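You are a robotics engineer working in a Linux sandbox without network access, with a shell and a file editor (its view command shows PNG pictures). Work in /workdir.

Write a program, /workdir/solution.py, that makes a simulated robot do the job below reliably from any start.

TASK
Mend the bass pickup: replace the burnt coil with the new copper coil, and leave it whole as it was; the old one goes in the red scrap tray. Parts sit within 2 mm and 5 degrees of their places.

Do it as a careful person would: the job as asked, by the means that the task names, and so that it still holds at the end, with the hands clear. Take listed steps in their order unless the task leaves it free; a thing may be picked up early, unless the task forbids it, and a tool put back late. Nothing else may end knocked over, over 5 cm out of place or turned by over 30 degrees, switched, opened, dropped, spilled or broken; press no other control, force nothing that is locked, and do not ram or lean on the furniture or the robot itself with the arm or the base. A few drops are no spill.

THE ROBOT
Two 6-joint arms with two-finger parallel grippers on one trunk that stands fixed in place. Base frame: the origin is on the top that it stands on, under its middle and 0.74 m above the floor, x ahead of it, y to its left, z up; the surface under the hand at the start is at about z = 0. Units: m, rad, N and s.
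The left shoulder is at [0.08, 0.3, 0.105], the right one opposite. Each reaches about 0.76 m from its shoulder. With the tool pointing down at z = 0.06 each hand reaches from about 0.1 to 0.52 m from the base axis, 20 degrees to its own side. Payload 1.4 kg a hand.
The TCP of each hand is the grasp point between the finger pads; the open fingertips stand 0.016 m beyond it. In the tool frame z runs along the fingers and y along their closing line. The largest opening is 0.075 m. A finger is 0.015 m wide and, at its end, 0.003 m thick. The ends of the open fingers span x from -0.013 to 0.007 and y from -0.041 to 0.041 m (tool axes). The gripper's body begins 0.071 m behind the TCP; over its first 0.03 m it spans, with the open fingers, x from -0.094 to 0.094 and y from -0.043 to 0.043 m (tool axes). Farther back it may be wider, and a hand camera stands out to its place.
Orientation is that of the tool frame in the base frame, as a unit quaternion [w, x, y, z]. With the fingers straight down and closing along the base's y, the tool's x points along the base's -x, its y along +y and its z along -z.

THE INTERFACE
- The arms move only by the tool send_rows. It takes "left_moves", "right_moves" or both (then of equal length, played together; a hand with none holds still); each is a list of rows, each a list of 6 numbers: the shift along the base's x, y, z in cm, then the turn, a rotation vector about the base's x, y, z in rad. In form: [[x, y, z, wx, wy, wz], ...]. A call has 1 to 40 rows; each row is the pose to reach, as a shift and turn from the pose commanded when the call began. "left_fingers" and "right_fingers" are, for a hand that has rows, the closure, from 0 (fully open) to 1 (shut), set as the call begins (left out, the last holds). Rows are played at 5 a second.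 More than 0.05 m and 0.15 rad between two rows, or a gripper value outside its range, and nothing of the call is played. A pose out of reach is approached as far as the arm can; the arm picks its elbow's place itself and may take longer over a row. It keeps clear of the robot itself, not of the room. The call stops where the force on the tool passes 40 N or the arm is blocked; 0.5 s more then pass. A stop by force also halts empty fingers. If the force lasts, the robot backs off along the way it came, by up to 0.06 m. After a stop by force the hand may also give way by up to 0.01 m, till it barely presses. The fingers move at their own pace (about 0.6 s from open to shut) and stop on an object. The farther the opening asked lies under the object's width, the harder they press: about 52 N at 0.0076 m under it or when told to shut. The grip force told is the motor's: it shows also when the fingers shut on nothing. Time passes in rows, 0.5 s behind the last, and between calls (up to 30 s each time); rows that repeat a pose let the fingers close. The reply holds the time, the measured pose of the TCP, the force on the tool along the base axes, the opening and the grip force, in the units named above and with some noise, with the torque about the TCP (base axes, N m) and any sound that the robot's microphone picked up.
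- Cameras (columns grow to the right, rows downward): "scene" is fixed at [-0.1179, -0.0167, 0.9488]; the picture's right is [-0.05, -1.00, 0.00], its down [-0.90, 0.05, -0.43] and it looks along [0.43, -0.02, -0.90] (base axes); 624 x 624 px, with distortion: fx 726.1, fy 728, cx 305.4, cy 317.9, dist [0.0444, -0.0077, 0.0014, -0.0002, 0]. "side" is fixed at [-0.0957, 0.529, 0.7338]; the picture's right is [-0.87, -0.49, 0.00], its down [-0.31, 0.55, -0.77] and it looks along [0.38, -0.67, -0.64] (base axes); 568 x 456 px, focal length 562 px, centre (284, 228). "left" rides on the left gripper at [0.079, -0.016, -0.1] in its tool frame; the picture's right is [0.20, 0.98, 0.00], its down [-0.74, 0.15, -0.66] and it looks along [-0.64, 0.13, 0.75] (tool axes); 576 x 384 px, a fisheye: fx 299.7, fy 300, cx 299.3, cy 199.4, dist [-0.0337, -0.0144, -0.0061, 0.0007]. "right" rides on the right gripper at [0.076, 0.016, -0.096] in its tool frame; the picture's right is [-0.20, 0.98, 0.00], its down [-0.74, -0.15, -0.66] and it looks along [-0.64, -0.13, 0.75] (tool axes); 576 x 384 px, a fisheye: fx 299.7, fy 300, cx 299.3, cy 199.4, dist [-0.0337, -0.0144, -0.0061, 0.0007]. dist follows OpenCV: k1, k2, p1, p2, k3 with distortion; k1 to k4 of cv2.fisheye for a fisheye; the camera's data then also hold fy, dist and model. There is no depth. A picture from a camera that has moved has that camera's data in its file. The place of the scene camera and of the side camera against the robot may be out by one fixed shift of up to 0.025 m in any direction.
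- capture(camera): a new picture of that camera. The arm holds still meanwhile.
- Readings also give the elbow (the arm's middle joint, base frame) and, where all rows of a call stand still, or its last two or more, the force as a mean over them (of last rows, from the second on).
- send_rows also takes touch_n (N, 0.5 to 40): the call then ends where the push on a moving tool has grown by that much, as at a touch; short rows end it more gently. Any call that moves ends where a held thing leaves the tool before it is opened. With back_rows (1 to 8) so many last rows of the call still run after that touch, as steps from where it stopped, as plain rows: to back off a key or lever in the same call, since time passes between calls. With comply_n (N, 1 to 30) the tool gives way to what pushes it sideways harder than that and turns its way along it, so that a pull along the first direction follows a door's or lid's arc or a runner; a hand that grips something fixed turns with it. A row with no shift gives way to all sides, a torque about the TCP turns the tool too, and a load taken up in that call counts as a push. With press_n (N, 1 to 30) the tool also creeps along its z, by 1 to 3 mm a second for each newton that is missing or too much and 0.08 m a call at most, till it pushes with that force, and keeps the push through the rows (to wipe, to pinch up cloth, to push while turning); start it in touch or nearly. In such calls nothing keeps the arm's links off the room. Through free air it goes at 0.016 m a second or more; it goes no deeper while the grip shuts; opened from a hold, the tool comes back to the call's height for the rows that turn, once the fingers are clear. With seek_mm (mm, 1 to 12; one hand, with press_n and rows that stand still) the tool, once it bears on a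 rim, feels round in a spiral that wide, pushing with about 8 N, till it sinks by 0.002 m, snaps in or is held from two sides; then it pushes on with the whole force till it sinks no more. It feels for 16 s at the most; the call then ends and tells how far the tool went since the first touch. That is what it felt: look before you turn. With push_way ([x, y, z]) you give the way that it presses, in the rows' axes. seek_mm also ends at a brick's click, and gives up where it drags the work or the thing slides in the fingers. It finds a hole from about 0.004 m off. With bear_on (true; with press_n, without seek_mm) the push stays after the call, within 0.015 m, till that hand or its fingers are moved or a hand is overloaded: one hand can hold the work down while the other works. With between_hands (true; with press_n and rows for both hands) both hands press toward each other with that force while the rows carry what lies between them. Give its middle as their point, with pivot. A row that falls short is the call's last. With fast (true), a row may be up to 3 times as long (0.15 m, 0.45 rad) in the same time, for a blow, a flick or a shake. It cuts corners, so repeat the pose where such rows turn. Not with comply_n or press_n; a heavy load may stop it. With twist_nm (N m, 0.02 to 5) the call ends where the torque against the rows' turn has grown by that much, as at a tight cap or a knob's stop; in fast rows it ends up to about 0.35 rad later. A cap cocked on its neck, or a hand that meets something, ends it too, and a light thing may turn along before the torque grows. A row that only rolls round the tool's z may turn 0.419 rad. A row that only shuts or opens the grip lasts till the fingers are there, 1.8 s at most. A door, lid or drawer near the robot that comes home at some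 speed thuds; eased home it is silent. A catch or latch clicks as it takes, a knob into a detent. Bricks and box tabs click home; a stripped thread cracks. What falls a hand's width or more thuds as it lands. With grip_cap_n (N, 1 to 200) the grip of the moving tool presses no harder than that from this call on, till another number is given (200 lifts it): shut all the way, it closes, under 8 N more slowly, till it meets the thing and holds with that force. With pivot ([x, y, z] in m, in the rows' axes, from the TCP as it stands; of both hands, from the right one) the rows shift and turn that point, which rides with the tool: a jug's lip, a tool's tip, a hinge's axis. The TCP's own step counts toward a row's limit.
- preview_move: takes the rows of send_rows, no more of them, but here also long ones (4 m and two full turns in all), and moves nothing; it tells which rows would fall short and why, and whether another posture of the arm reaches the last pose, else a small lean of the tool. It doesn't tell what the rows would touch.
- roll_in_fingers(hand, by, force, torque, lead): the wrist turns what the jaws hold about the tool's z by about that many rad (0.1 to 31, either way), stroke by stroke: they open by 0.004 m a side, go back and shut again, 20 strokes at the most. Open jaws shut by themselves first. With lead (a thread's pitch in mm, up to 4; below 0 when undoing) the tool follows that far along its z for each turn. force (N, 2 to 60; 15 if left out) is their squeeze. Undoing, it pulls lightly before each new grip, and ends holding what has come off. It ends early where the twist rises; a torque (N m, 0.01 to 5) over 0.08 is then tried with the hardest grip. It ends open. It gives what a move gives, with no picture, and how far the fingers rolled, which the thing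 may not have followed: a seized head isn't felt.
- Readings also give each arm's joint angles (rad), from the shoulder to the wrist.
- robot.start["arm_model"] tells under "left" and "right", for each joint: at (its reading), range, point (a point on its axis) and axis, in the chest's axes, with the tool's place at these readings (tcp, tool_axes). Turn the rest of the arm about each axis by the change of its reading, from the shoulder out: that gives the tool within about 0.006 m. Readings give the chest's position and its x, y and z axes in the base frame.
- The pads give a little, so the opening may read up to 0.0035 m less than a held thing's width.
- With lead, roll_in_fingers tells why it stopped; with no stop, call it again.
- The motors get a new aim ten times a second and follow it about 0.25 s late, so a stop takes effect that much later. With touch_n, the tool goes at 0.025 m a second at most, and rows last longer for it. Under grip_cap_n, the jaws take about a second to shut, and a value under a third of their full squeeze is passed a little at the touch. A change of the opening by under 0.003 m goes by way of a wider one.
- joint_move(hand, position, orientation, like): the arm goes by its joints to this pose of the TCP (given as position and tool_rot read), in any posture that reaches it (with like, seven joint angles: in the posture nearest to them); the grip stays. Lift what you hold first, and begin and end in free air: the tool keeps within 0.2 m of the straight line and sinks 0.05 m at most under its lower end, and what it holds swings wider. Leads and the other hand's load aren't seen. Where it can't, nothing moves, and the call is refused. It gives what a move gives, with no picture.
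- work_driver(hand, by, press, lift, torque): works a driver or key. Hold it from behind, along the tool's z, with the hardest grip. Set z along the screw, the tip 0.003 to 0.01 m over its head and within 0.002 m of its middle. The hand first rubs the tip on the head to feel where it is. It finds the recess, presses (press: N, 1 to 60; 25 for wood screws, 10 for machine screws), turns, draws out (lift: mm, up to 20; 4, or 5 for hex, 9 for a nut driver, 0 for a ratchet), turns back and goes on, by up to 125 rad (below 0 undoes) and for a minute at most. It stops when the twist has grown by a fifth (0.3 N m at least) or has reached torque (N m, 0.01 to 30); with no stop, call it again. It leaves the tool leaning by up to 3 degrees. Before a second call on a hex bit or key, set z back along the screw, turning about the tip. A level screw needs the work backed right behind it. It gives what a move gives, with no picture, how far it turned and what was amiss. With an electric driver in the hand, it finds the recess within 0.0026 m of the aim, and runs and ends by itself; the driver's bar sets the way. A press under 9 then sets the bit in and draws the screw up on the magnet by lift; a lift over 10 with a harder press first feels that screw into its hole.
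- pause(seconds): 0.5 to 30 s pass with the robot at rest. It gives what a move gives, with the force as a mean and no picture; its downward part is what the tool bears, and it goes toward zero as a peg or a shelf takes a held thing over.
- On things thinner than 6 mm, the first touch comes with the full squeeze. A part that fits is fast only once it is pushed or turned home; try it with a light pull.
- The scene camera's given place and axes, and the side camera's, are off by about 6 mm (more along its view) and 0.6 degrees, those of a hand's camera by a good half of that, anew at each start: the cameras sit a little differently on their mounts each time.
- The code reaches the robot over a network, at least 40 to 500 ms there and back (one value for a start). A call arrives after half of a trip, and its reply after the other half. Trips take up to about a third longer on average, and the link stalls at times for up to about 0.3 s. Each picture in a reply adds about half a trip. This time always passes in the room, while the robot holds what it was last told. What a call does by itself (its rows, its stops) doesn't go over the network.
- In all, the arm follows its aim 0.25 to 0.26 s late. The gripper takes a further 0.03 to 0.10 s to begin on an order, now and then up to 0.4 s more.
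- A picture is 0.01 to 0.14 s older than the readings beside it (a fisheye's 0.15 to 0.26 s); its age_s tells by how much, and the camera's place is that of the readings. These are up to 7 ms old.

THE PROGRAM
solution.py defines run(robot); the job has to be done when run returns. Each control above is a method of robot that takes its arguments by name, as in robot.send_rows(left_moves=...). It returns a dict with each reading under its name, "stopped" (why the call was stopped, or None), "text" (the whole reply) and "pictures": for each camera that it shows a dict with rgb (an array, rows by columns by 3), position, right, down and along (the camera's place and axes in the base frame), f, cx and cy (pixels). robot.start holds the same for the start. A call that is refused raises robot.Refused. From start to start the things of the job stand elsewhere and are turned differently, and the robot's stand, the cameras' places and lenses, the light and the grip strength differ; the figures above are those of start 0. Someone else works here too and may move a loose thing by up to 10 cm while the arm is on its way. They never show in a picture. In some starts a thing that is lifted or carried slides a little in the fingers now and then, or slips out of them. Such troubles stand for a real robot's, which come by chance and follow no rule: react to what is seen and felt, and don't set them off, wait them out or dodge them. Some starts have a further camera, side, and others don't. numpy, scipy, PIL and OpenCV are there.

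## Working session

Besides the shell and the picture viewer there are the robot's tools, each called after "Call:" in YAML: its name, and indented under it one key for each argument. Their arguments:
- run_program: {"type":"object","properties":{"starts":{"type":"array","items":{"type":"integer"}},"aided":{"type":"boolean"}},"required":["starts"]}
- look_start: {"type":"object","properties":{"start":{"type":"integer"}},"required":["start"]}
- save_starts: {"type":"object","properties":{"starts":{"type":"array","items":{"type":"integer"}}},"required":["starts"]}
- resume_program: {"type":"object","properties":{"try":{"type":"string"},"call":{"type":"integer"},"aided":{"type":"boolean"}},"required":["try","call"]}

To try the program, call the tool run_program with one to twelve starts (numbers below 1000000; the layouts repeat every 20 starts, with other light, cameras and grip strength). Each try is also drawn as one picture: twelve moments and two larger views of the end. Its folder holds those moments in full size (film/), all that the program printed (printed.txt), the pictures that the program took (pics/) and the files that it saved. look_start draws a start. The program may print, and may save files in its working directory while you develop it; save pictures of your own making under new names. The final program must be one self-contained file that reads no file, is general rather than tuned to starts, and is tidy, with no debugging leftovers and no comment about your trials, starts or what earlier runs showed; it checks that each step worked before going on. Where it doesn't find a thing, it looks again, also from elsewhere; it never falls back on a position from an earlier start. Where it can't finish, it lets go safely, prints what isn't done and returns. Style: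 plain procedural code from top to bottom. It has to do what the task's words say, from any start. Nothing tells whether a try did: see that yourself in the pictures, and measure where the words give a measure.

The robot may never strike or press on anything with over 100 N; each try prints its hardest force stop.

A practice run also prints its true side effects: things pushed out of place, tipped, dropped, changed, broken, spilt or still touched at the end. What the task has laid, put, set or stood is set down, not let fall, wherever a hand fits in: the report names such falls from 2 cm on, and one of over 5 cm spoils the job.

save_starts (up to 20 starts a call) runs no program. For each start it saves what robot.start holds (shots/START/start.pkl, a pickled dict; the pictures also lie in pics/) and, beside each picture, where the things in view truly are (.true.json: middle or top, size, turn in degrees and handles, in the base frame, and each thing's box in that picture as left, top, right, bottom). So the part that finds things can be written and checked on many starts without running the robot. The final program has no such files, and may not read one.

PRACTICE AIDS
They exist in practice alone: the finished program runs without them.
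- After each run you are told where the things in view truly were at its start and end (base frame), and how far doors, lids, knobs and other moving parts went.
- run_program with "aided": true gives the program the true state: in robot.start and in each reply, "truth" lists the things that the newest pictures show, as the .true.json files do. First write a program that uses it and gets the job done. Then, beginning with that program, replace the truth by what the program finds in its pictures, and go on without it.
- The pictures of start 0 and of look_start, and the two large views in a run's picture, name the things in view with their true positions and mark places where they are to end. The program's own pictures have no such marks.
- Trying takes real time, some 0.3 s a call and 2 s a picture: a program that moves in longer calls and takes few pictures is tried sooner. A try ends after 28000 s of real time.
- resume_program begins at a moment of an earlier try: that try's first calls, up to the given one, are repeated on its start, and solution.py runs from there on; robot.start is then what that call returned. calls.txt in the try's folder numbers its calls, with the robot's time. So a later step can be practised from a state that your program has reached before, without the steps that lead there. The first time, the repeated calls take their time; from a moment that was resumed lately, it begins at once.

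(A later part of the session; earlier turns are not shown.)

```bash
cd /workdir && cat src/d_arm.py src/e_look.py
```

```text
# ---------------------------------------------------------------- the arm
# Friction makes each joint stop short of its command by its "play", so commands lead by that much.

JOINTS = [0, 1, 3, 4, 5, 6]             # the readings list one more joint, which never turns
GRIP_FORCE = 20
arm = SimpleNamespace()


def kinematics(joints):
    """Pose of the tool at these joint angles, and its Jacobian."""
    T, lines = frame(arm.chest), []
    for axis, point, angle in zip(arm.axes, arm.points, joints - arm.zero):
        lines.append((T[:3, :3] @ axis, apply(T, point)))
        T = T @ frame(point, axis * angle) @ frame(-point)
    T = T @ arm.tcp
    axes, points = np.array(lines).transpose(1, 0, 2)
    return T, np.hstack([np.cross(axes, T[:3, 3] - points), axes]).T


def step_between(A, B):
    """Shift and turn from A to B in the base's axes."""
    return np.r_[B[:3, 3] - A[:3, 3], turn_of(B @ inv(A))]


def solve(pose, joints):
    for _ in range(30):
        T, jacobian = kinematics(joints)
        change = np.linalg.lstsq(jacobian, step_between(T, pose), rcond=None)[0]
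        joints = joints + change / max(1, np.abs(change).max() / 0.3)
        if np.abs(change).max() < 1e-5:
            break
    return joints


def tool_at(joints):
    """Where the tool truly is at these readings."""
    return kinematics(joints + arm.offsets)[0]


def swing_to(place):
    """The direction from the arm's base to a place."""
    return np.arctan2(place[1] - arm.points[0, 1], place[0] - arm.points[0, 0])


def joints_for(pose):
    """Readings at which the tool truly is at a pose that points downward."""
    swing = swing_to(pose[:2, 3])
    return solve(pose, np.array([swing, 0.2, 1.6, 1.35, np.pi / 2, wrap(swing + np.pi - heading_of(pose))])) - arm.offsets


def reachable(pose, margin=0):
    joints = joints_for(pose)
    return (norm(step_between(tool_at(joints), pose)) < 0.1
            and (joints > arm.limits[:, 0] + margin).all() and (joints < arm.limits[:, 1] - margin).all())


def read(reply):
    w, x, y, z = reply["right_tool_rot"]
    pose = frame(np.array(reply["right_position"]) * 1000, Rotation.from_quat([x, y, z, w]).as_rotvec())
    arm.joints = solve(pose, np.array(reply["right_joint angles"])[JOINTS])
    arm.tool = tool_at(arm.joints)
    arm.gap = reply["right_finger_gap"] * 1000
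    arm.stopped = reply["stopped"] or any("out of reach" in key for key in reply)


def start_arm(robot):
    model = robot.start["arm_model"]["right"]
    arm.robot = robot
    arm.chest = np.array(robot.start["chest position"]) * 1000
    arm.zero = np.array(model["at"])[JOINTS]
    arm.axes = np.array(model["axis"])[JOINTS]
    arm.axes /= norm(arm.axes, axis=1)[:, None]
    arm.points = np.array(model["point"])[JOINTS] * 1000
    arm.limits = np.array(model["range"])[JOINTS] + [0.04, -0.04]
    arm.tcp = frame(np.array(model["tcp"]) * 1000, Rotation.from_matrix(np.array(model["tool_axes"]).T).as_rotvec())
    arm.offsets = np.zeros(6)
    arm.play = np.array([7, 19, 18, 12, 12, 16]) / 1000
    arm.doubt = np.full(6, 0.5)
    read(robot.start)
    arm.command = arm.joints.copy()


def rows_for(start, path):
    """The rows that lead from one joint command through others, with turns that run on past half a circle."""
    start, rows, last = kinematics(start)[0], [], np.zeros(3)
    for joints in path:
        step = step_between(start, kinematics(joints)[0])
        turn = step[3:]
        last = turn * (1 - 2 * np.pi / norm(turn)) if norm(turn - last) > np.pi else turn
        rows.append([*(step[:3] / 10).tolist(), *last.tolist()])
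    return rows


def send(commands, **options):
    """Play a list of joint commands, in steps that a row can take."""
    steps = [arm.command]
    for joints in commands:
        size = step_between(kinematics(steps[-1])[0], kinematics(joints)[0])
        count = int(max(norm(size[:3]) / 42, norm(size[3:]) / 0.135)) + 1
        steps.extend(np.linspace(steps[-1], joints, count + 1)[1:])
    for first in range(0, len(steps) - 1, 40):
        read(arm.robot.send_rows(right_moves=rows_for(steps[first], steps[first + 1:first + 41]), **options))
        if arm.stopped:
            arm.command, arm.doubt = arm.joints.copy(), np.ones(6)
            return
    arm.command = steps[-1].copy()


def follow(path, learn=True, **options):
    """Lead the joints along a list of joint angles; in free air, learn their play from the result."""
    commands, reached, side, run = [], arm.joints, np.zeros(6), np.zeros(6)
    for joints in path:
        moving = np.abs(joints - reached) > 0.0012
        way = np.where(moving, np.sign(joints - reached), side)
        run = np.where(way == side, run, 0) + np.abs(joints - reached) * moving
        reached, side = np.where(moving, joints, reached), way
        commands.append(joints + side * arm.play)
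    send(commands, **options)
    if learn and not arm.stopped:
        clear = run > 0.012
        surprise = np.clip(arm.command - arm.joints - side * arm.play, -0.025, 0.025) * clear
        arm.command -= arm.doubt * surprise
        arm.play = np.clip(arm.play + 0.1 * (1 - arm.doubt) * side * surprise, 0.003, 0.035)
        arm.doubt = np.where(clear, np.maximum(0.15, arm.doubt / (1 + arm.doubt)), arm.doubt)


def path_through(poses, pace=20):
    """Joint angles that lead the tool through these poses, about pace mm apart."""
    path = [arm.joints]
    for pose in poses:
        start, end = path[-1], joints_for(pose)
        count = int(max(norm(pose[:3, 3] - tool_at(start)[:3, 3]) / pace, np.abs(end - start).max() / 0.12)) + 1
        path.extend(np.linspace(start, end, count + 1)[1:])
    return [np.clip(joints, *arm.limits.T) for joints in path[1:]]


def glide(goal, pace=10, **options):
    """A short, straight move."""
    path = path_through([goal], pace)
    follow(path + path[-1:], **options)


def sway(poses):
    """Go through poses and come to rest at the last while rocking the joints, which undoes their friction.

    The joints rock against each other, so the tool hardly moves and gives way easily.
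    """
    path = [joints_for(pose) for pose in poses] + [joints_for(poses[-1])] * 6
    excess = np.r_[np.full(len(poses), 0.004), np.linspace(0.003, -0.006, 6)]
    rocked = [joints + (-1) ** k * np.array([1, 1, -1, 1, 1, 1]) * (arm.play + extra)
              for k, (joints, extra) in enumerate(zip(path, excess))]
    send([*np.repeat(rocked, 2, axis=0), path[-1]])


def settle(goal, tolerance):
    """Bring the tool to a pose nearby in free air, to within tolerance at the ends of a part."""
    for _ in range(3):
        miss = offset_of(goal, arm.tool)
        if norm([*miss[:2], 0.7 * miss[2], 30 * miss[5]]) < tolerance:
            return
        sway([goal])
        if not arm.stopped:
            arm.command, arm.doubt = arm.joints.copy(), np.full(6, 0.15)


def set_fingers(opening):
    send([arm.command] * 2, right_fingers=float(np.clip(1 - opening / 75, 0, 1)), grip_cap_n=GRIP_FORCE)


# ---------------------------------------------------------------- what is where
# Each thing's pose is where it was last seen or laid. stack lists the parts on the pins.

PARTS = [BURNT, COPPER, SCREEN, WHITE, COVER]
ON_TABLE = np.array([8, 8, 1.5, 0.6 * DEG, 0.6 * DEG, 5 * DEG])
ON_PINS = np.array([1, 1, 2, 0.7 * DEG, 1.5 * DEG, DEG])
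LOOSE = np.array([8, 8, 8, 6 * DEG, 8 * DEG, 6 * DEG])
ROUGH = np.array([20, 20, 20, 5 * DEG, 5 * DEG, 8 * DEG])
HEADINGS = np.arange(0, 180, 4) * DEG
TABLE_MIDDLE = (260, -130)
LOOKOUTS = [(170, -230), (330, -330), (380, -170), (330, -10), (190, 30), (230, -400)]
stack = []


class Unfinished(Exception):
    """The job cannot go on."""


def is_in(thing, things):
    return any(thing is other for other in things)


def seat_of(part, height=None):
    """A part's pose on the pins, or with its foot at a given height above them."""
    turned = END_FOR_END if HOLDER.reversed and part.keyed else np.eye(4)
    return HOLDER.pose @ frame((0, 0, part.seat if height is None else height)) @ turned


def bodies_near(thing, holder=None):
    """What may hide a thing: the pins, the parts on them and the part in the hand."""
    holder = HOLDER.pose if holder is None else holder
    bodies = []
    if arm.held is not None and thing is not arm.held:
        bodies.append(apply(arm.tool @ arm.grip, arm.held.body))
    if thing is HOLDER and holder is not None:
        bodies += [apply(holder, part.body + [0, 0, part.seat]) for part in stack]
        bodies += [apply(holder, pin) for pin in PINS]
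    elif is_in(thing, stack) and thing.seat + thing.height < PIN_TOP - 5:
        bodies += [apply(holder, np.maximum(pin, [-99, -99, thing.seat + thing.face + 3])) for pin in PINS]
    return bodies


def floor_at(points, handled):
    """How high the known things but the one being handled stand under these points; -inf over bare table."""
    bodies = [apply(HOLDER.pose, body) for body in HOLDER_BODIES] + [apply(TRAY.pose, body) for body in TRAY_BODIES]
    bodies += [apply(part.pose, part.body) for part in PARTS if part is not handled]
    heights = np.full(points.shape[:-1], -np.inf)
    for body in bodies:
        sides = ConvexHull(body[:, :2]).equations
        over = (points[..., :2] @ sides[:, :2].T + sides[:, 2]).max(-1) < 1.5
        heights[over] = np.maximum(heights[over], body[:, 2].max())
    return heights


def clearance(tools, gap, handled):
    """How far the hand stays above the known things at each of these poses of the tool."""
    points = np.array([apply(tool, hand_points(gap)) for tool in tools])
    return (points[..., 2] - floor_at(points, handled)).min(1)


def look():
    picture = arm.robot.capture(camera="right")["pictures"]["right"]
    view = new_view(picture, arm.tool @ arm.mount)
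    view.hidden = [apply(arm.tool, body) for body in finger_bodies(arm.gap)]
    return view


def best_fit(view, thing, guesses, spread):
    """The best fit of a thing near one of the guesses: its score in outline and colour, and its pose."""
    fits = [(0, None)]
    for guess in guesses:
        pose = guess
        for reaches in ((7, 5, 3), (3, 2, 1.5)):
            bodies = bodies_near(thing, pose if thing is HOLDER else None)
            pose, share = fit_pose(view, thing, pose, guess, spread, bodies, reaches)
        if thing.keyed:
            turned, other = fit_pose(view, thing, pose @ END_FOR_END, guess @ END_FOR_END, spread, bodies, (2, 1.5))
            pose, share = (turned, other) if other > share else (pose, share)
        fits.append((share * (1 if thing is arm.held else colour_share(view, thing, pose, bodies)), pose))
    return max(fits, key=lambda fit: fit[0])


def recognise(view, thing, guesses, spread, least=0.55):
    """A thing's pose near one of the guesses; None where it fits at none."""
    score, pose = best_fit(view, thing, guesses, spread)
    return pose if score > least else None


def sight(view, thing, centre, radius, spread=ON_TABLE, least=0.55):
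    """Search a picture for a thing that lies on the table within radius of centre."""
    return recognise(view, thing, search(view, thing, centre, radius, HEADINGS, 0, bodies_near(None)), spread, least)


def askew_guesses(view, part, centre):
    """Poses in which a part may lean against a known thing or lie on top of it."""
    face = frame((0, 0, part.face))
    return [pose @ face @ frame(turn=(roll * DEG, pitch * DEG, 0)) @ inv(face)
            for z in (0, 10, 21, 35, 50) for pose in search(view, part, centre, 90, HEADINGS, z, count=2)
            if z == 0 or floor_at(apply(pose, part.body * [1.1, 1.5, 1]), part).max() > z - 15
            for roll in (-25, 0, 25) for pitch in (-12, 0, 12)]


def facing(pose):
    """Of a thing's two ends, the pose with x toward the one that the wrist turns to more easily."""
    return min((pose, pose @ END_FOR_END), key=lambda T: abs(joints_for(T @ OVER)[5]))


def above(pose, height):
    """The tool pointing down over a thing, along its length."""
    return level(*pose[:2, 3], height, heading_of(facing(pose))) @ OVER


def overlooking(pose, height=115, turn=0):
    """The tool's pose that brings a thing well into the hand camera's picture, seen along it or turned."""
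    return above(level(*pose[:3, 3], heading_of(pose) + turn), height) @ frame((25, 0, 0))


def holding():
    """Whether the part is still between the fingers; if not, it is noted where it was lost."""
    if arm.held is not None and not -4 < arm.gap - arm.held.width < 2:
        print(f"The {arm.held.name} is not in the fingers.")
        arm.held.pose, arm.held = arm.tool @ arm.grip, None
    return arm.held is not None


def headroom(tool):
    """How much higher the tool has to be to travel. A part is carried low, and raised only over the pins."""
    if arm.held is None:
        return 72 + FINGERTIP - tool[2, 3]
    x, y, z = apply(inv(HOLDER.pose) @ tool @ arm.grip, arm.held.body).T
    distance = np.hypot(np.maximum(np.abs(x) - 43, 0), y).min()
    return np.clip(PIN_TOP + 22 - distance, 38, PIN_TOP + 7) - z.min()


def route_to(goal, extra=0):
    start, end = arm.joints, joints_for(goal)
    count = int(max(norm(goal[:3, 3] - arm.tool[:3, 3]) / 19, np.abs(end - start).max() / 0.115)) + 1
    poses = []
    for share in np.linspace(0, 1, count + 1):
        pose = tool_at(start + share * (end - start))
        pose[:3, 3] = arm.tool[:3, 3] + share * (goal[:3, 3] - arm.tool[:3, 3])
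        pose[2, 3] += max(0, headroom(pose)) + extra
        poses.append(pose)
    return path_through([poses[0], *poses, poses[-1], goal, goal])


def travel(goal):
    """Up to a safe height, across, and down to a pose. False if it is not reached, or a part is lost on the way."""
    loaded = arm.held is not None
    for extra in (0, 30):
        follow(route_to(goal, extra))
        if loaded and not holding():
            return False
        if not arm.stopped:
            return True
    return False


def can_travel(goal):
    """Whether the arm reaches a pose, clear of the robot's own body."""
    if not reachable(goal):
        return False
    rows = rows_for(arm.command, route_to(goal)[::-3][::-1])
    return "fall short" not in arm.robot.preview_move(right_moves=rows)["text"]


def on_bare_table(view, thing, centre, radius):
    """Where a picture shows a thing with table around it, which tells it from the drawings on the leaflet."""
    pose = sight(view, thing, centre, radius, ROUGH * [1, 1, 1, 0.2, 0.2, 1], 0.35)
    if pose is None:
        return None
    rim = box_points(-thing.length / 2, thing.length / 2, thing.width / 2 + 14, 0, 0)
    return pose if likeness(view, colours_at(view, project(view, [rim], pose)), None).mean() > 0.15 else None


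def hints(thing):
    """Places where a thing may be, from the overhead camera and from looking around with the hand."""
    for lookout in [None] + LOOKOUTS:
        if lookout is not None:
            travel(level(*lookout, 140, swing_to(lookout) + np.pi) @ OVER)
            yield on_bare_table(look(), thing, lookout, 200)
        picture = arm.robot.capture(camera="scene")["pictures"]["scene"]
        yield on_bare_table(new_view(picture, given_place(picture)), thing, TABLE_MIDDLE, 330)


def find(thing, spread=ON_TABLE):
    """Find a thing on the table and see it from straight above. True if it is found."""
    for hint in hints(thing):
        if hint is not None and reachable(above(hint, 60)):
            travel(overlooking(hint))
            pose = sight(look(), thing, hint[:2, 3], 120, spread)
            if pose is not None:
                thing.pose = pose
                return True
    return False


def need(thing, spread=ON_TABLE):
    if not find(thing, spread):
        raise Unfinished(f"the {thing.name} was not found")


def calibrate():
    """Find the holder, and from several views of it and of the fingers the arm's and the camera's errors."""
    need(HOLDER, ROUGH)
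    HOLDER.pose = facing(HOLDER.pose)
    given, mounts, views = arm.mount, [], []
    for x, y, z, turn in ((10, 0, 125, 0), (10, -90, 125, 0), (-10, -30, 115, -70), (-20, -10, 115, -130),
                          (0, 70, 120, -40), (10, 0, 100, 0)):
        goal = level(*HOLDER.pose[:2, 3], 0, heading_of(HOLDER.pose)) @ level(x, y, z, turn * DEG) @ OVER
        if not reachable(goal @ frame((0, 0, 30))):
            continue
        travel(goal)
        view = look()
        guesses = search(view, HOLDER, HOLDER.pose[:2, 3], 35, heading_of(HOLDER.pose) + np.arange(-9, 10, 3) * DEG, count=2)
        pose = recognise(view, HOLDER, guesses, ROUGH, 0.6)
        if pose is None:
            continue
        views.append((arm.joints, inv(view.place) @ pose))
        mount, share = fit_mount(view, arm.gap, given)
        if share > 0.6:
            mounts.append(offset_of(given, mount))
            middle = np.median(mounts, axis=0)
            arm.mount = given @ frame(middle[:3], middle[3:])

        def misses(unknown):
            holder = level(*unknown[5:7], 0, unknown[7])
            seen = [offset_of(holder, kinematics(joints + np.r_[0, unknown[:5]])[0] @ arm.mount @ place) for joints, place in views]
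            return np.r_[(np.array(seen) / [1, 1, 0.6, 0.012, 0.008, 0.005]).ravel(), unknown[:5] / [0.03, 0.03, 0.05, 0.05, 0.08]]

        unknown = least_squares(misses, np.r_[arm.offsets[1:], HOLDER.pose[:2, 3], heading_of(HOLDER.pose)], loss="soft_l1").x
        arm.offsets = np.r_[0, unknown[:5]]
        arm.tool = tool_at(arm.joints)
        HOLDER.pose = level(*unknown[5:7], 0, unknown[7])
    if len(views) < 3 or not mounts:
        raise Unfinished("the hand camera could not be calibrated on the holder")


def see_holder(view):
    """Refit the holder, which takes up the arm's error in this posture. True if it is seen."""
    guess, spread = level(*HOLDER.pose[:2, 3], 0, heading_of(HOLDER.pose)), np.array([4, 4, 1.5, 0.3 * DEG, 0.3 * DEG, DEG])
    pose = recognise(view, HOLDER, [guess], spread, 0.65)
    if pose is None:
        guesses = search(view, HOLDER, guess[:2, 3], 15, heading_of(guess) + np.array([-2, 0, 2]) * DEG, bodies=bodies_near(HOLDER))
        pose = recognise(view, HOLDER, guesses, spread, 0.5)
    if pose is not None:
        HOLDER.pose = pose
    return pose is not None


def see_held(view):
    """Refit the part in the hand, which may have slid or swung between the pads. True if it is seen."""
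    part, spread = arm.held, np.array([3, 0.6, 2, 0.7 * DEG, 3 * DEG, 0.8 * DEG])
    pitch = np.arctan2(arm.grip[2, 0], abs(arm.grip[0, 0]))
    ends = np.eye(4) if arm.grip[0, 0] > 0 else END_FOR_END
    grip = frame(arm.grip[:3, 3] * [1, 0, 1]) @ OVER @ ends @ frame(turn=(0, pitch, 0))
    pose = recognise(view, part, [arm.tool @ grip], spread, 0.7)
    if pose is None:
        guesses = [arm.tool @ frame((x, 0, z)) @ grip @ frame(turn=(0, turn * DEG, 0))
                   for x in (0, -6, 6) for z in (0, 5) for turn in (0, -9, 9)]
        pose = recognise(view, part, guesses, spread * [1.5, 1, 1.5, 1, 2, 1], 0.45)
    if pose is not None:
        arm.grip = inv(arm.tool) @ pose
    return pose is not None


def is_flat(part):
    return abs(part.pose[2, 3]) < 5 and tilt_of(part.pose) < 3 * DEG


def see_loose(view, part, radius):
    """Refit a part that is off the pins, or find it on the table within radius. True if it is seen."""
    pose = recognise(view, part, [part.pose], ON_TABLE if is_flat(part) else LOOSE, 0.6)
    if pose is None:
        pose = sight(view, part, part.pose[:2, 3], radius)
    if pose is not None:
        part.pose = pose
    return pose is not None


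def is_lying(view, part, guess, spread, least):
    """Whether a part is seen in any attitude near the poses that guess() gives. It takes the one that fits best."""
    fits = [(least, part.attitudes[0], None)]
    for attitude in part.attitudes:
        set_attitude(part, attitude)
        score, pose = best_fit(view, part, guess(), spread)
        if pose is not None and apply(pose, part.body)[:, 2].min() > -6:
            fits.append((score * part.trust, attitude, pose))
    _, attitude, part.pose = max(fits, key=lambda fit: fit[0])
    set_attitude(part, attitude)
    return part.pose is not None


def is_where_laid(view, part, last):
    """Whether a part is seen at its last place, be it on the pins or on the table."""
    if norm(last[:2, 3] - HOLDER.pose[:2, 3]) < 40:
        set_attitude(part, part.attitudes[0])
        stack.append(part)
        part.pose = recognise(view, part, [seat_of(part)], ON_PINS, 0.5) if see_holder(view) else None
        if part.pose is not None and is_seated(part):
            return True
        stack.pop()
    return is_lying(view, part, lambda: [last], ON_TABLE if last[2, 3] < 8 else LOOSE, 0.58)


def is_nearby(view, part, centre):
    """Whether a part is seen around a place, flat on the table or askew."""
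    return (is_lying(view, part, lambda: search(view, part, centre, 110, HEADINGS), ON_TABLE, 0.58)
            or is_lying(view, part, lambda: askew_guesses(view, part, centre), LOOSE, 0.52))


def locate(part):
    """With the hand empty, see where and how a part lies now: near its last place, or anywhere."""
    last = part.pose
    if is_in(part, stack):
        stack.pop()
    if is_where_laid(look(), part, last):
        return
    for turn in (0, 50, -50):
        travel(overlooking(last, 95, turn * DEG))
        view = look()
        if is_where_laid(view, part, last) or is_nearby(view, part, last[:2, 3]):
            return
    for attitude in part.attitudes:
        set_attitude(part, attitude)
        if find(part):
            return
    raise Unfinished(f"the {part.name} was not found")


def is_seated(part):
    miss = offset_of(seat_of(part), part.pose if (inv(seat_of(part)) @ part.pose)[0, 0] > 0 else part.pose @ END_FOR_END)
    return norm(miss[:2]) < 2 and abs(miss[2]) < 1.8 and norm(miss[3:]) < 2.5 * DEG


def free_spots(view, near, heading):
    """Poses in this view with bare table under a part and the open fingers, the nearest and roomiest first."""
    cell, half = 2.5, 110
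    colours, valid = plan_view(view, near, half, 0, cell, bodies_near(None))
    grid = near + np.stack(np.meshgrid(*[np.arange(-half, half + 1) * cell] * 2), -1)
    bare = cv2.medianBlur((valid & (likeness(view, colours, None) > 0.4)).astype(np.uint8), 3)
    bare[floor_at(grid, arm.held) > 0] = 0
    x, y = np.tensordot(level(0, 0, 0, -heading)[:2, :2], np.meshgrid(*[np.arange(-32, 33) * cell] * 2), 1)
    free, roomy = [cv2.erode(bare, ((np.abs(x) < 54) & (np.abs(y) < width)).astype(np.uint8), borderValue=0)[::3, ::3] > 0
                   for width in (36, 58)]
    grid = grid[::3, ::3]
    free &= (norm(grid, axis=2) > 150) & (norm(grid - arm.points[0, :2], axis=2) > 190)
    cost = norm(grid - near, axis=2) - 70 * roomy
    return [level(*place, 0, heading) for place in grid[free][cost[free].argsort()]]
```

```bash
cd /workdir && cat src/f_job.py
```

```text
# ---------------------------------------------------------------- handling the parts

def raised(pose, height):
    return frame((0, 0, height)) @ pose


def aligned(pose, like):
    """The pose, turned end for end if that makes it point like the other."""
    return pose if pose[:3, 0] @ like[:3, 0] > 0 else pose @ END_FOR_END


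def grip_on(part, pose, lean=0):
    """The tool's pose for gripping a part, with the camera over the x end of pose; it may lean toward an end."""
    middle = level(*apply(pose, (0, 0, part.height / 2)), heading_of(pose))
    height = part.height / 2 - part.bite + FINGERTIP + 8 * abs(lean)
    return middle @ frame((-30 * lean, 0, height)) @ OVER @ frame(turn=(0, lean, 0))


def ways_to_grip(part, pose):
    """A part's pose and the same turned end for end, first the one in which it can go on the pins."""
    if not part.keyed:
        pose = facing(pose)
    elif HOLDER.reversed:
        pose = pose @ END_FOR_END
    return [pose, pose @ END_FOR_END]


def choose_grip(part):
    """The way and the lean in which the hand gets at a loose part clear of the robot's own body."""
    ways = ways_to_grip(part, part.pose)
    for way in ways:
        if can_travel(grip_on(part, way)):
            return way, 0
    for way in ways:
        leans = [lean for lean in np.arange(-24, 25, 4) * DEG if can_travel(grip_on(part, way, lean))]
        if leans:
            return way, np.median(sorted(leans, key=abs)[:3])
    raise Unfinished(f"the {part.name} is out of reach")


def hovering(grip, part):
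    """The pose over a grip in which the fingers are clear of the part and of the things around it."""
    around = [grip @ frame((0, y, 0)) for y in (-12, 0, 12)]
    return raised(grip, max(part.bite + 20, 6 - clearance(around, part.width + 20, part).min()))


def lower_to(goal, pace=6, learn=False):
    """Move down to a pose. False if something is in the way."""
    glide(goal, pace, learn=learn)
    return not arm.stopped and arm.tool[2, 3] < goal[2, 3] + 7


def roomy_grip(part, grip):
    """The nearest grip along a part at which both fingers get down beside it, and their opening; or None."""
    options = [(x, y, -z, spare) for x in (0, -14, 14, -28, 28) for z in (0, 2)
               for y, spare in ((0, 20), (-3, 16), (3, 16), (0, 11), (-1.5, 9), (1.5, 9))]
    for *shift, spare in sorted(options, key=lambda option: np.abs(option) @ [1, 1, 10, -1.5]):
        if clearance([grip @ frame(shift)], part.width + spare, part)[0] > 0.3:
            return grip @ frame(shift), part.width + spare
    return None


def nudge(part):
    """Push a part that lies too close to something into the open: by an end, or the screen from inside its channel."""
    grip = grip_on(part, facing(part.pose))
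    ends = apply(inv(grip) @ part.pose, [(x, 0, part.height / 2) for x in (-part.length / 2, part.length / 2)])
    pushes = [((x + np.sign(x) * 13, 0, min(z + 2, grip[2, 3] - 2) - FINGERTIP), (-np.sign(x) * along, across, 0))
              for x, _, z in ends for along, across in ((42, 24), (42, -24), (48, 0), (78, 0), (108, 0))]
    if part is SCREEN and not part.toppled:
        pushes = [((0, 0, -1), (0, across, 0)) for across in (-35, 35)]
    options = []
    for start, shift in pushes:
        stroke = [grip @ frame(start + share * np.array(shift)) for share in np.linspace(0, 1, 5)]
        after = [grip @ frame(shift * np.array([0.9, 0.7, 0]) + [x, 0, 0]) for x in (-28, 28)]
        merit = (np.minimum(clearance(stroke, 0, part), 2).mean() - norm(shift) / 200
                 + np.minimum(clearance(after, part.width + 20, part), 2).max())
        options.append((merit if reachable(stroke[0]) and reachable(stroke[-1]) else -np.inf, stroke))
    stroke = max(options, key=lambda option: option[0])[1]
    set_fingers(0)
    if travel(hovering(stroke[0], part)) and lower_to(stroke[0]):
        follow(path_through(stroke, pace=4), learn=False)
        part.pose = frame(stroke[-1][:3, 3] - stroke[0][:3, 3]) @ part.pose
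    glide(hovering(arm.tool, part))


def held_pose():
    return arm.tool @ arm.grip


def approach_on_pins(part):
    """Hover over the top part on the pins. Returns the tool's pose to grip it, or None if it is not seen there."""
    travel(raised(grip_on(part, HOLDER.pose), PIN_TOP + 12 - part.height + part.bite))
    view = look()
    seen = recognise(view, part, [seat_of(part)], ON_PINS, 0.4) if see_holder(view) else None
    if seen is None:
        return None
    if part is WHITE and not HOLDER.known:
        HOLDER.reversed, HOLDER.known = (inv(HOLDER.pose) @ seen)[0, 0] < 0, True
    part.pose = aligned(seat_of(part), seen)
    return grip_on(part, aligned(part.pose, HOLDER.pose))


def approach_loose(part):
    """Hover over a loose part, following it if it has been moved. Returns the tool's pose to grip it, or None."""
    for _ in range(4):
        way, lean = choose_grip(part)
        travel(hovering(grip_on(part, way, lean), part))
        view, last = look(), part.pose
        if not see_loose(view, part, 110):
            return None
        moved = offset_of(way, aligned(part.pose, way))
        if norm(moved[:2]) < 8 and abs(moved[5]) < 8 * DEG and not (part.keyed and part.pose[:3, 0] @ last[:3, 0] < 0):
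            break
    else:
        return None
    for other in PARTS:
        if other is not part and not is_in(other, stack) and norm(other.pose[:2, 3] - part.pose[:2, 3]) < 130:
            see_loose(view, other, 60)
    room = roomy_grip(part, grip_on(part, aligned(part.pose, way), lean))
    if room is None:
        nudge(part)
        return None
    grip, opening = room
    if opening < arm.gap - 3:
        set_fingers(opening)
    if norm(grip[:2, 3] - arm.tool[:2, 3]) > 12:
        glide(hovering(grip, part))
    return grip


def take(part):
    """Grip a part and lift it clear. Returns a view of it in the hand, or None if it is not there."""
    set_fingers(part.width + 20)
    goal = approach_on_pins(part) if is_in(part, stack) else approach_loose(part)
    if goal is None:
        return None
    for height, pace, tolerance in ((part.bite + 6, 10, 2.5), (0, 6, 1.3)):
        if not lower_to(raised(goal, height), pace, learn=height > 0):
            glide(hovering(arm.tool, part))
            return None
        settle(raised(goal, height), tolerance)
    set_fingers(0)
    arm.held, arm.grip = part, inv(arm.tool) @ part.pose
    if holding():
        if is_in(part, stack):
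            stack.pop()
        glide(raised(goal, max(20, headroom(goal))), pace=6, learn=False)
    if holding():
        view = look()
        if see_held(view):
            return view
    return None


def let_go():
    part = arm.held
    part.pose, arm.held = held_pose(), None
    send([arm.joints])
    set_fingers(part.width + 20)
    glide(raised(arm.tool, part.bite + 18))


def set_down(pose):
    """Carry the part in the hand to a pose on a surface and lay it there. True if it was laid."""
    if not travel(raised(pose, 12) @ inv(arm.grip)):
        return False
    see_held(look())
    glide(raised(pose, -2) @ inv(arm.grip), pace=4, learn=False)
    if not holding() or held_pose()[2, 3] > pose[2, 3] + 5:
        return False
    let_go()
    return True


def held_by_wrong_end():
    return arm.held.keyed and (arm.grip[0, 0] < 0) != HOLDER.reversed


def lay_aside(view):
    """Lay the part near the holder, so that it can then be gripped as it goes on the pins. True if it was laid."""
    part, near = arm.held, HOLDER.pose[:2, 3]
    turns = [0]
    if held_by_wrong_end():
        near, turns = (near + arm.tool[:2, 3]) / 2, sorted(arm.joints[5] + np.array([-90, 90]) * DEG, key=abs)
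    for turn in turns:
        for spot in free_spots(view, near, heading_of(held_pose()) + turn)[:150]:
            grips = spot @ inv(arm.grip), grip_on(part, ways_to_grip(part, spot)[0])
            if all(reachable(raised(grip, 50), margin=0.1) for grip in grips):
                return set_down(spot)
    return False


def roll_upright(view):
    """Set a toppled part, held with its top toward +y, on its edge and pull it over. True if it was let go."""
    part, near = arm.held, HOLDER.pose[:2, 3]
    tilted = frame((0, part.width / 2, -1.5), (45 * DEG, 0, 0)) @ frame((0, part.width / 2, 0))
    pull = frame((0, -45, 8))
    for turn in (-90, -130, -50, -170, -10):
        for spot in free_spots(view, near, swing_to(near) + turn * DEG)[:240:3]:
            goal, end = spot @ tilted @ inv(arm.grip), spot @ pull @ tilted @ inv(arm.grip)
            if (reachable(raised(grip_on(part, facing(spot)), 60), margin=0.1)
                    and clearance([goal, end], arm.gap + 6, part).min() > 4 and can_travel(goal) and can_travel(end)):
                if not travel(raised(goal, 12)):
                    return False
                glide(goal, pace=4, learn=False)
                part.pose, arm.held = spot, None
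                set_fingers(part.width + 5)
                glide(end, pace=3, learn=False)
                travel(overlooking(spot, 95))
                return True
    return False


def park(view, lay=lay_aside):
    """Lay the part in the hand on a bare place of the table, looking around for one if need be."""
    for x, y in ((-110, 0), (0, -80), (0, 80), (110, 0), (-110, -80), (0, 0)):
        if lay(view) or not holding():
            return
        travel(level(*apply(HOLDER.pose, (x, y, 0))[:2], 85, heading_of(HOLDER.pose)) @ OVER)
        if not holding():
            return
        view = look()
    raise Unfinished(f"there is no room for the {arm.held.name}")


def top_direction(part):
    """Where the top of a part on its side faces: toward the camera if the holes show from there."""
    travel(overlooking(part.pose, 88, 90 * DEG))
    view = look()
    seen = sight(view, part, part.pose[:2, 3], 25, LOOSE)
    pose = part.pose if seen is None else seen
    pose = pose if (inv(pose) @ view.place)[1, 3] > 0 else pose @ END_FOR_END
    along = np.arange(-38, 39.0)
    line = [[(x, part.width / 2, part.height / 2) for x in along]]
    light = colours_at(view, project(view, line, pose)).sum(-1)[0]
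    holes = np.abs(along[:, None] - HOLES).min(1) < 3
    return pose[:3, 1] * (1 if np.corrcoef(light, holes)[0, 1] < -0.4 else -1)


def stand_up(part):
    top = top_direction(part)
    view = take(part)
    if view is not None:
        if held_pose()[:3, 1] @ top < 0:
            arm.grip = arm.grip @ END_FOR_END
        park(view, roll_upright)


def scrap(view):
    """Lay the part in the hand along the middle of the tray."""
    for _ in range(4):
        if not travel(overlooking(TRAY.pose, 64)):
            return
        last, seen = TRAY.pose, sight(look(), TRAY, TRAY.pose[:2, 3], 110, least=0.5)
        if seen is None:
            need(TRAY)
            continue
        TRAY.pose = seen
        if norm(seen[:2, 3] - last[:2, 3]) < 15:
            set_down(aligned(level(*TRAY.pose[:2, 3], TRAY_FLOOR, heading_of(TRAY.pose)), held_pose()))
            return


def over_pins(height, x=0, y=0):
    """The tool's pose that holds the part in line with the pins, its foot at this height."""
    ends = END_FOR_END if arm.grip[0, 0] < 0 else np.eye(4)
    return HOLDER.pose @ frame((x, y, height)) @ ends @ inv(arm.grip)


def foot_height():
    return (inv(HOLDER.pose) @ held_pose())[2, 3]


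def see_both():
    view = look()
    return holding() and see_holder(view) and see_held(view)


def line_up(height):
    """Steer the part in the hand by sight till its holes are over the pins."""
    for _ in range(4):
        if not see_both():
            return False
        miss = offset_of(over_pins(height) @ arm.grip, held_pose())
        if abs(miss[0]) < 0.6 and abs(miss[1]) + 30 * abs(miss[5]) < 0.7 and abs(miss[2]) < 1.6 and norm(miss[3:5]) < 1.2 * DEG:
            break
        settle(over_pins(height), 0.45)
    return holding()


def slide_down(part):
    """Lower the part along the pins in stages, circling where it catches. True if it went all the way."""
    for low in [*np.arange(PIN_TOP - 5, part.seat + 4, -9), part.seat - 3]:
        enough = max(low + 2.8, part.seat + 1.3)
        sway([over_pins(height) for height in np.linspace(foot_height(), low, 4)[1:]])
        if holding() and foot_height() > enough:
            circle = [(1.3 * np.cos(angle), 1.3 * np.sin(angle)) for angle in np.arange(8) * 45 * DEG]
            sway([over_pins(low - 2, x, y) for x, y in circle + [(0, 0)]])
        if not holding() or foot_height() > enough + 1.5:
            return False
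    return True


def fit(view):
    """Put the part in the hand on the pins. One that is held askew or by the wrong end is laid down for a new grip."""
    part, hover = arm.held, PIN_TOP + 3
    if held_by_wrong_end() or tilt_of(arm.grip @ OVER) > 7 * DEG or abs(arm.grip[0, 3]) > 12:
        park(view)
        return
    for _ in range(4):
        if not travel(over_pins(hover + 2)) or not line_up(hover):
            return
        if slide_down(part) and see_both() and foot_height() < part.seat + 3:
            let_go()
        if not holding():
            return
        glide(over_pins(hover + 2), pace=4, learn=False)
        if not holding():
            return


def is_parked(part):
    return not is_in(part, stack) and not part.toppled and is_flat(part)


def is_scrapped(part):
    x, y, z = np.abs(apply(inv(TRAY.pose) @ part.pose, part.body)).max(0)
    return x < TRAY.length / 2 and y < TRAY.width / 2 and z < TRAY.height


def is_fitted(part):
    return is_in(part, stack) and (not part.keyed or part.pose[:3, 0] @ seat_of(part)[:3, 0] > 0)


def bring(part, put, is_there):
    """Take a part and put it away until it is seen to be there."""
    for _ in range(12):
        if part.toppled and part is not BURNT:
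            stand_up(part)
        elif (view := take(part)) is not None:
            put(view)
        if holding():
            park(look())
        if arm.gap < part.width + 15:
            set_fingers(part.width + 20)
        locate(part)
        if is_there(part):
            return
    raise Unfinished(f"the {part.name} could not be brought to its place")


def withdraw(home):
    """Lay down what is still in the hand and move it clear."""
    try:
        if holding():
            park(look())
    except Unfinished:
        if holding():
            glide(raised(arm.tool, -held_pose()[2, 3]), pace=4, learn=False, touch_n=8)
            let_go()
    set_fingers(75)
    travel(home)


def run(robot):
    start_arm(robot)
    arm.mount, arm.held = inv(arm.tool) @ given_place(robot.start["pictures"]["right"]), None
    home = raised(arm.tool, 20)
    HOLDER.pose = None
    HOLDER.reversed = HOLDER.known = False
    stack[:] = [BURNT, SCREEN, WHITE, COVER]
    steps = [(part, park, is_parked, f"lift off the {part.name}") for part in (COVER, WHITE, SCREEN)]
    steps += [(BURNT, scrap, is_scrapped, "lay the burnt coil in the scrap tray")]
    steps += [(part, fit, is_fitted, f"fit the {part.name}") for part in (COPPER, SCREEN, WHITE, COVER)]
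    try:
        calibrate()
        for part in stack:
            part.pose = seat_of(part)
        need(TRAY)
        need(COPPER)
        while steps:
            bring(*steps[0][:3])
            steps.pop(0)
        print("The pickup is mended and the burnt coil is in the scrap tray.")
    except (Unfinished, robot.Refused) as reason:
        print(f"Stopped: {reason}. Not done: {', '.join(step[3] for step in steps)}.")
    try:
        withdraw(home)
    except (Unfinished, robot.Refused) as reason:
        print(f"The hand could not be moved clear: {reason}.")
```

```bash
cd /workdir && cat dev/trace.py dev/inject.py dev/plan.py dev/tr.sh dev/sum.sh dev/show.py; ls; ls tries | tail -30
```

```text
# ---- development wrapper: logs to trace.txt / trace.pkl
import pickle as _pk, functools as _ft, traceback as _tb
np.set_printoptions(precision=2,suppress=True,linewidth=220)
_T=SimpleNamespace(depth=0,calls=0,lines=[],fits=[],time=0,truth=None,views={},robot=None)
def _log(*a): _T.lines.append(f'{_T.calls:3d} '+' '*_T.depth+' '.join(str(x) for x in a))
def _p(T): return 'None' if T is None else '(%.1f %.1f %.1f h%.1f t%.1f)'%(*T[:3,3],heading_of(T)/DEG,min(tilt_of(T),np.pi-tilt_of(T))/DEG)
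def _o(o): return '[%.2f %.2f %.2f | %.1f %.1f %.1f]'%(*o[:3],*(o[3:]/DEG))
def _fmt(x):
    if isinstance(x,SimpleNamespace): return getattr(x,'name','view')
    if isinstance(x,np.ndarray) and x.shape==(4,4): return _p(x)
    if isinstance(x,float): return '%.1f'%x
    if callable(x): return x.__name__
    return str(x)[:40]
class _Robot:
    def __init__(s,r): s.r=r; s.start=r.start; s.Refused=r.Refused
    def __getattr__(s,n):
        def f(**k):
            _T.calls+=1; r=getattr(s.r,n)(**k)
            if r.get('truth'): _T.truth=r['truth']
            if n=='send_rows':
                _T.time=r['time'];_T.F=r['right_wrist_force']
                if r['stopped']: _log('STOPPED',r['stopped'])
                t=r['text'].lower()
                for w in ('sound','out of reach'):
                    if w in t: _log('TEXT',[l for l in r['text'].split('\n') if w in l.lower()]); break
            if n=='preview_move' and 'fall short' in r['text']: _log('PREVIEW',r['text'][28:130])
            if n=='capture': _T.lastpic=(_T.calls,k['camera'])
            return r
        return f
def _wrap(name,after=None):
    if name not in globals(): return
    f=globals()[name]
    @_ft.wraps(f)
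    def g(*a,**k):
        if after is None: _log('>',name,*[_fmt(x) for x in a])
        _T.depth+=after is None
        try: r=f(*a,**k)
        finally: _T.depth-=after is None
        if after: after(r,*a,**k)
        elif r is not None and not isinstance(r,SimpleNamespace): _log('<',name,_fmt(r))
        return r
    globals()[name]=g
def _tr(thing):
    key={'holder':'cover','scrap tray':'red scrap','white coil':'white','steel screen':'screen'}.get(thing.name,thing.name)
    for t in _T.truth or []:
        if key in t['name'] and thing is not HOLDER and 'centre' in t: return f"true {[round(c*1000) for c in t['centre']]} {t['yaw']} {t['tilt']}"
    return ''
_scores=[]
def _att(t): return [a['outline'] is t.outline for a in t.attitudes].index(True) if hasattr(t,'attitudes') else 0
def _fit(r,view,thing,*a,**k): _scores.append(r[1])
def _col(r,*a,**k): _scores.append(-r-1e-9)
def _rec(r,view,thing,guesses,spread,*a,**k):
    r=r[1] if r[0]>0.3 else None
    sc=[];
    for i,v in enumerate(_scores):
        if v<0: sc.append('/'.join('%d'%(abs(x)*100) for x in _scores[max(0,i-(2 if thing.keyed else 1)):i+1]))
    _scores.clear()
    extra=''
    if r is not None and thing is not HOLDER and HOLDER.pose is not None and norm(r[:2,3]-HOLDER.pose[:2,3])<15:
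        o=offset_of(HOLDER.pose,r if (inv(HOLDER.pose)@r)[0,0]>0 else r@END_FOR_END);extra='rel'+_o(o)
    if r is not None and thing is arm.held: extra+=' grip'+_o(offset_of(OVER,inv(arm.tool)@(r if (inv(arm.tool)@r)[0,0]>0 else r@END_FOR_END)))
    _log('see',thing.name+'*'*_att(thing),'pic',view.pic[0],_p(r),' '.join(sorted(sc,key=lambda s:-max(map(int,s.split('/')[:-1]))*int(s.split('/')[-1]))[:3]),extra,_tr(thing))
    _T.fits.append(dict(pic=view.pic,thing=thing.name,toppled=_att(thing),pose=r,guesses=list(guesses)[:3],spread=spread,place=view.place,hidden=view.hidden,bodies=bodies_near(thing,r if thing is HOLDER else None),tool=arm.tool,joints=arm.joints,gap=arm.gap,held=arm.held and arm.held.name,stack=[p.name for p in stack],holder=HOLDER.pose,truth=_T.truth))
def _nv(r,*a): r.pic=_T.lastpic
def _sw(r,poses,*a,**k): _log('sway',_o(offset_of(poses[-1]@OVER,arm.tool@OVER)),'F',_T.F)
def _gl(r,goal,*a,**k): _log('move',_p(goal),_o(offset_of(goal@OVER,arm.tool@OVER)),'gap %.1f t %.0f'%(arm.gap,_T.time))
_wrap('fit_pose',_fit);_wrap('colour_share',_col);_wrap('best_fit',_rec);_wrap('new_view',_nv);_wrap('sway',_sw);_wrap('glide',_gl);_wrap('travel',_gl)
_wrap('lower_to',lambda r,*a,**k: r or _log('BLOCKED'))
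_wrap('set_fingers',lambda r,o:_log('fingers %.0f -> %.1f'%(o,arm.gap)))
_wrap('fit_mount',lambda r,*a:_log('mount',r[0][:3,3],'%.2f'%r[1]))
for _n in 'calibrate find take set_down park line_up slide_down fit choose_grip scrap locate bring withdraw stand_up roll_upright nudge top_direction'.split(): _wrap(_n)
_print=print
def print(*a): _log('PRINT',*a); _print(*a)
_run=run
def run(robot):
    try: _run(_Robot(robot))
    except Exception: _log(_tb.format_exc()); _print(_tb.format_exc()[-600:])
    _log('offsets',arm.offsets*1000,'play',arm.play*1000,'mount',arm.mount[:3,3])
    open('trace.txt','w').write('\n'.join(_T.lines)+'\n'); _pk.dump(_T.fits,open('trace.pkl','wb'))
# dev only: own drops to test recoveries. _PLAN(robot) -> {part name: [travel number with that part, place, turn]}
_travel0=travel
_DROPS={}
def _drop(part,rel,turn):
    """carry the held part to a pose relative to the holder and open the fingers"""
    ends=END_FOR_END if arm.grip[0,0]<0 else np.eye(4)
    goal=HOLDER.pose@frame(rel,np.array(turn)*DEG)@ends
    _log('INJECT',part.name,np.round(rel),np.round(turn))
    _travel0(goal@inv(arm.grip))
    p=held_pose()
    set_fingers(part.width+6); glide(raised(arm.tool,15)); set_fingers(0)
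    part.pose,arm.held=p,None
def travel(goal):
    d=_DROPS.get(arm.held.name) if arm.held is not None and not arm.held.toppled else None
    if d:
        d[0]-=1
        if d[0]==0: _drop(arm.held,*d[1:]); return False
    return _travel0(goal)
_run1=run
def run(robot):
    _DROPS.update(_PLAN(robot))
    _run1(robot)

def _PLAN(robot):
    rng=np.random.default_rng(int(robot.start['pictures']['scene']['rgb'][::40,::40].sum()))
    plan={}
    for name in ['cover','white coil','steel screen','copper coil']:
        y=rng.choice([-1,1])*rng.uniform(12,45)
        if rng.random()<0.7: plan[name]=[1 if name=='copper coil' else rng.integers(1,3),(rng.uniform(-20,20),y,np.clip(84-abs(y),38,59)),(0,0,rng.uniform(-15,15))]
    return plan
#!/bin/bash
# tr.sh run from to [extra grep -v pattern] : compact trace
awk -v a=$2 -v b=$3 '$1>=a && $1<=b' /workdir/runs/$1/trace.txt | grep -v -E "sway|fingers [0-9]{2} ->${4:+|$4}" | sed -E 's/ +/ /g; s/ \[[-0-9. ]+\|[-0-9. ]+\] gap/ gap/; s/ pic [0-9]+//' | awk '{k=$2 $3 $4; if ($2=="PREVIEW" && k==p) next; p=k; print}' | cut -c1-${W:-150}
#!/bin/bash
# sum.sh run... : one-paragraph summary of events per run
for r in "$@"; do echo "== $r"; grep -E "INJECT|STOPPED|BLOCKED|PRINT|Traceback|> stand_up|> nudge|< roll_upright True|> find (cover|white|steel|burnt)|> bring|< slide_down False" /workdir/runs/$r/trace.txt | sed -E 's/ +/ /g; s/^ //; s/stopped in row [0-9]+ \(right hand\): //; s/> bring //; s/ is_[a-z]*//; s/ (coil|steel)//g; s/\] \[.*/]/' | awk '{k=$2 $3 $4 $5; if (k==p) {n++; next}; if(n) printf "(x%d) ", n+1; n=0; p=k; printf "%s | ", substr($0,1,40)}'; echo; done
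# show.py run out cols scale crop(x0,y0,x1,y1) pic[:thing] ...   overlays the logged fits (refit=1 refits with current models)
import sys,os
exec(open('/workdir/dev/lib.py').read())
def load(run):
    return pickle.load(open(f'{run}/trace.pkl','rb'))
def picpath(run,n):
    caps=[int(l.split()[0]) for l in open(run+'/calls.txt') if 'capture' in l]
    return sorted(p for p in glob.glob(run+'/pics/*.png') if '/000_' not in p)[caps.index(n)]
def viewof(run,f):
    c=loadpic(picpath(run,f['pic'][0]));v=new_view(c,f['place']);v.hidden=f['hidden'];return v
TH={t.name:t for t in PARTS+[HOLDER,TRAY]}
if __name__=='__main__':
    run=glob.glob(f'/workdir/runs/{sys.argv[1]}')[0];F=load(run);ims=[];crop=tuple(map(int,sys.argv[4].split(',')))
    for a in sys.argv[5:]:
        n,_,th=a.partition(':');fs={f['thing']:f for f in F if f['pic'][0]==int(n) and th in f['thing']}
        if not fs: fs={None:[f for f in F if f['pic'][0]==int(n)][0]}
        v=viewof(run,list(fs.values())[0])
        for k,f in fs.items():
            if k and hasattr(TH[k],'attitudes'): set_attitude(TH[k],TH[k].attitudes[int(f.get('toppled',0))])
        items=[] if os.environ.get('RAW') else [(TH[k],f['pose'] if f['pose'] is not None else f['guesses'][0],f['bodies']) for k,f in fs.items() if k and (f['pose'] is not None or f['guesses'])]
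        ims.append(overlay(v,items,crop,float(sys.argv[3]),a))
    sheet(ims,int(sys.argv[2]))
dev
pics
runs
shots
solution.py
src
start0ls: cannot access 'tries': No such file or directory
```

```bash
cd /workdir && dev/sum.sh 017_start43
```

```text
== 017_start43
23 cover park | 39 white park | 48 INJECT white [-11. -15. 59.] | 56 screen park | 71 burnt scrap | 88 copper fit | 93 BLOCKED | (x9) 180 screen fit | 198 INJECT screen [-11. 31. 53.] | 230 white fit | 253 cover fit | 289 PRINT The pickup is mended and the b | 
```

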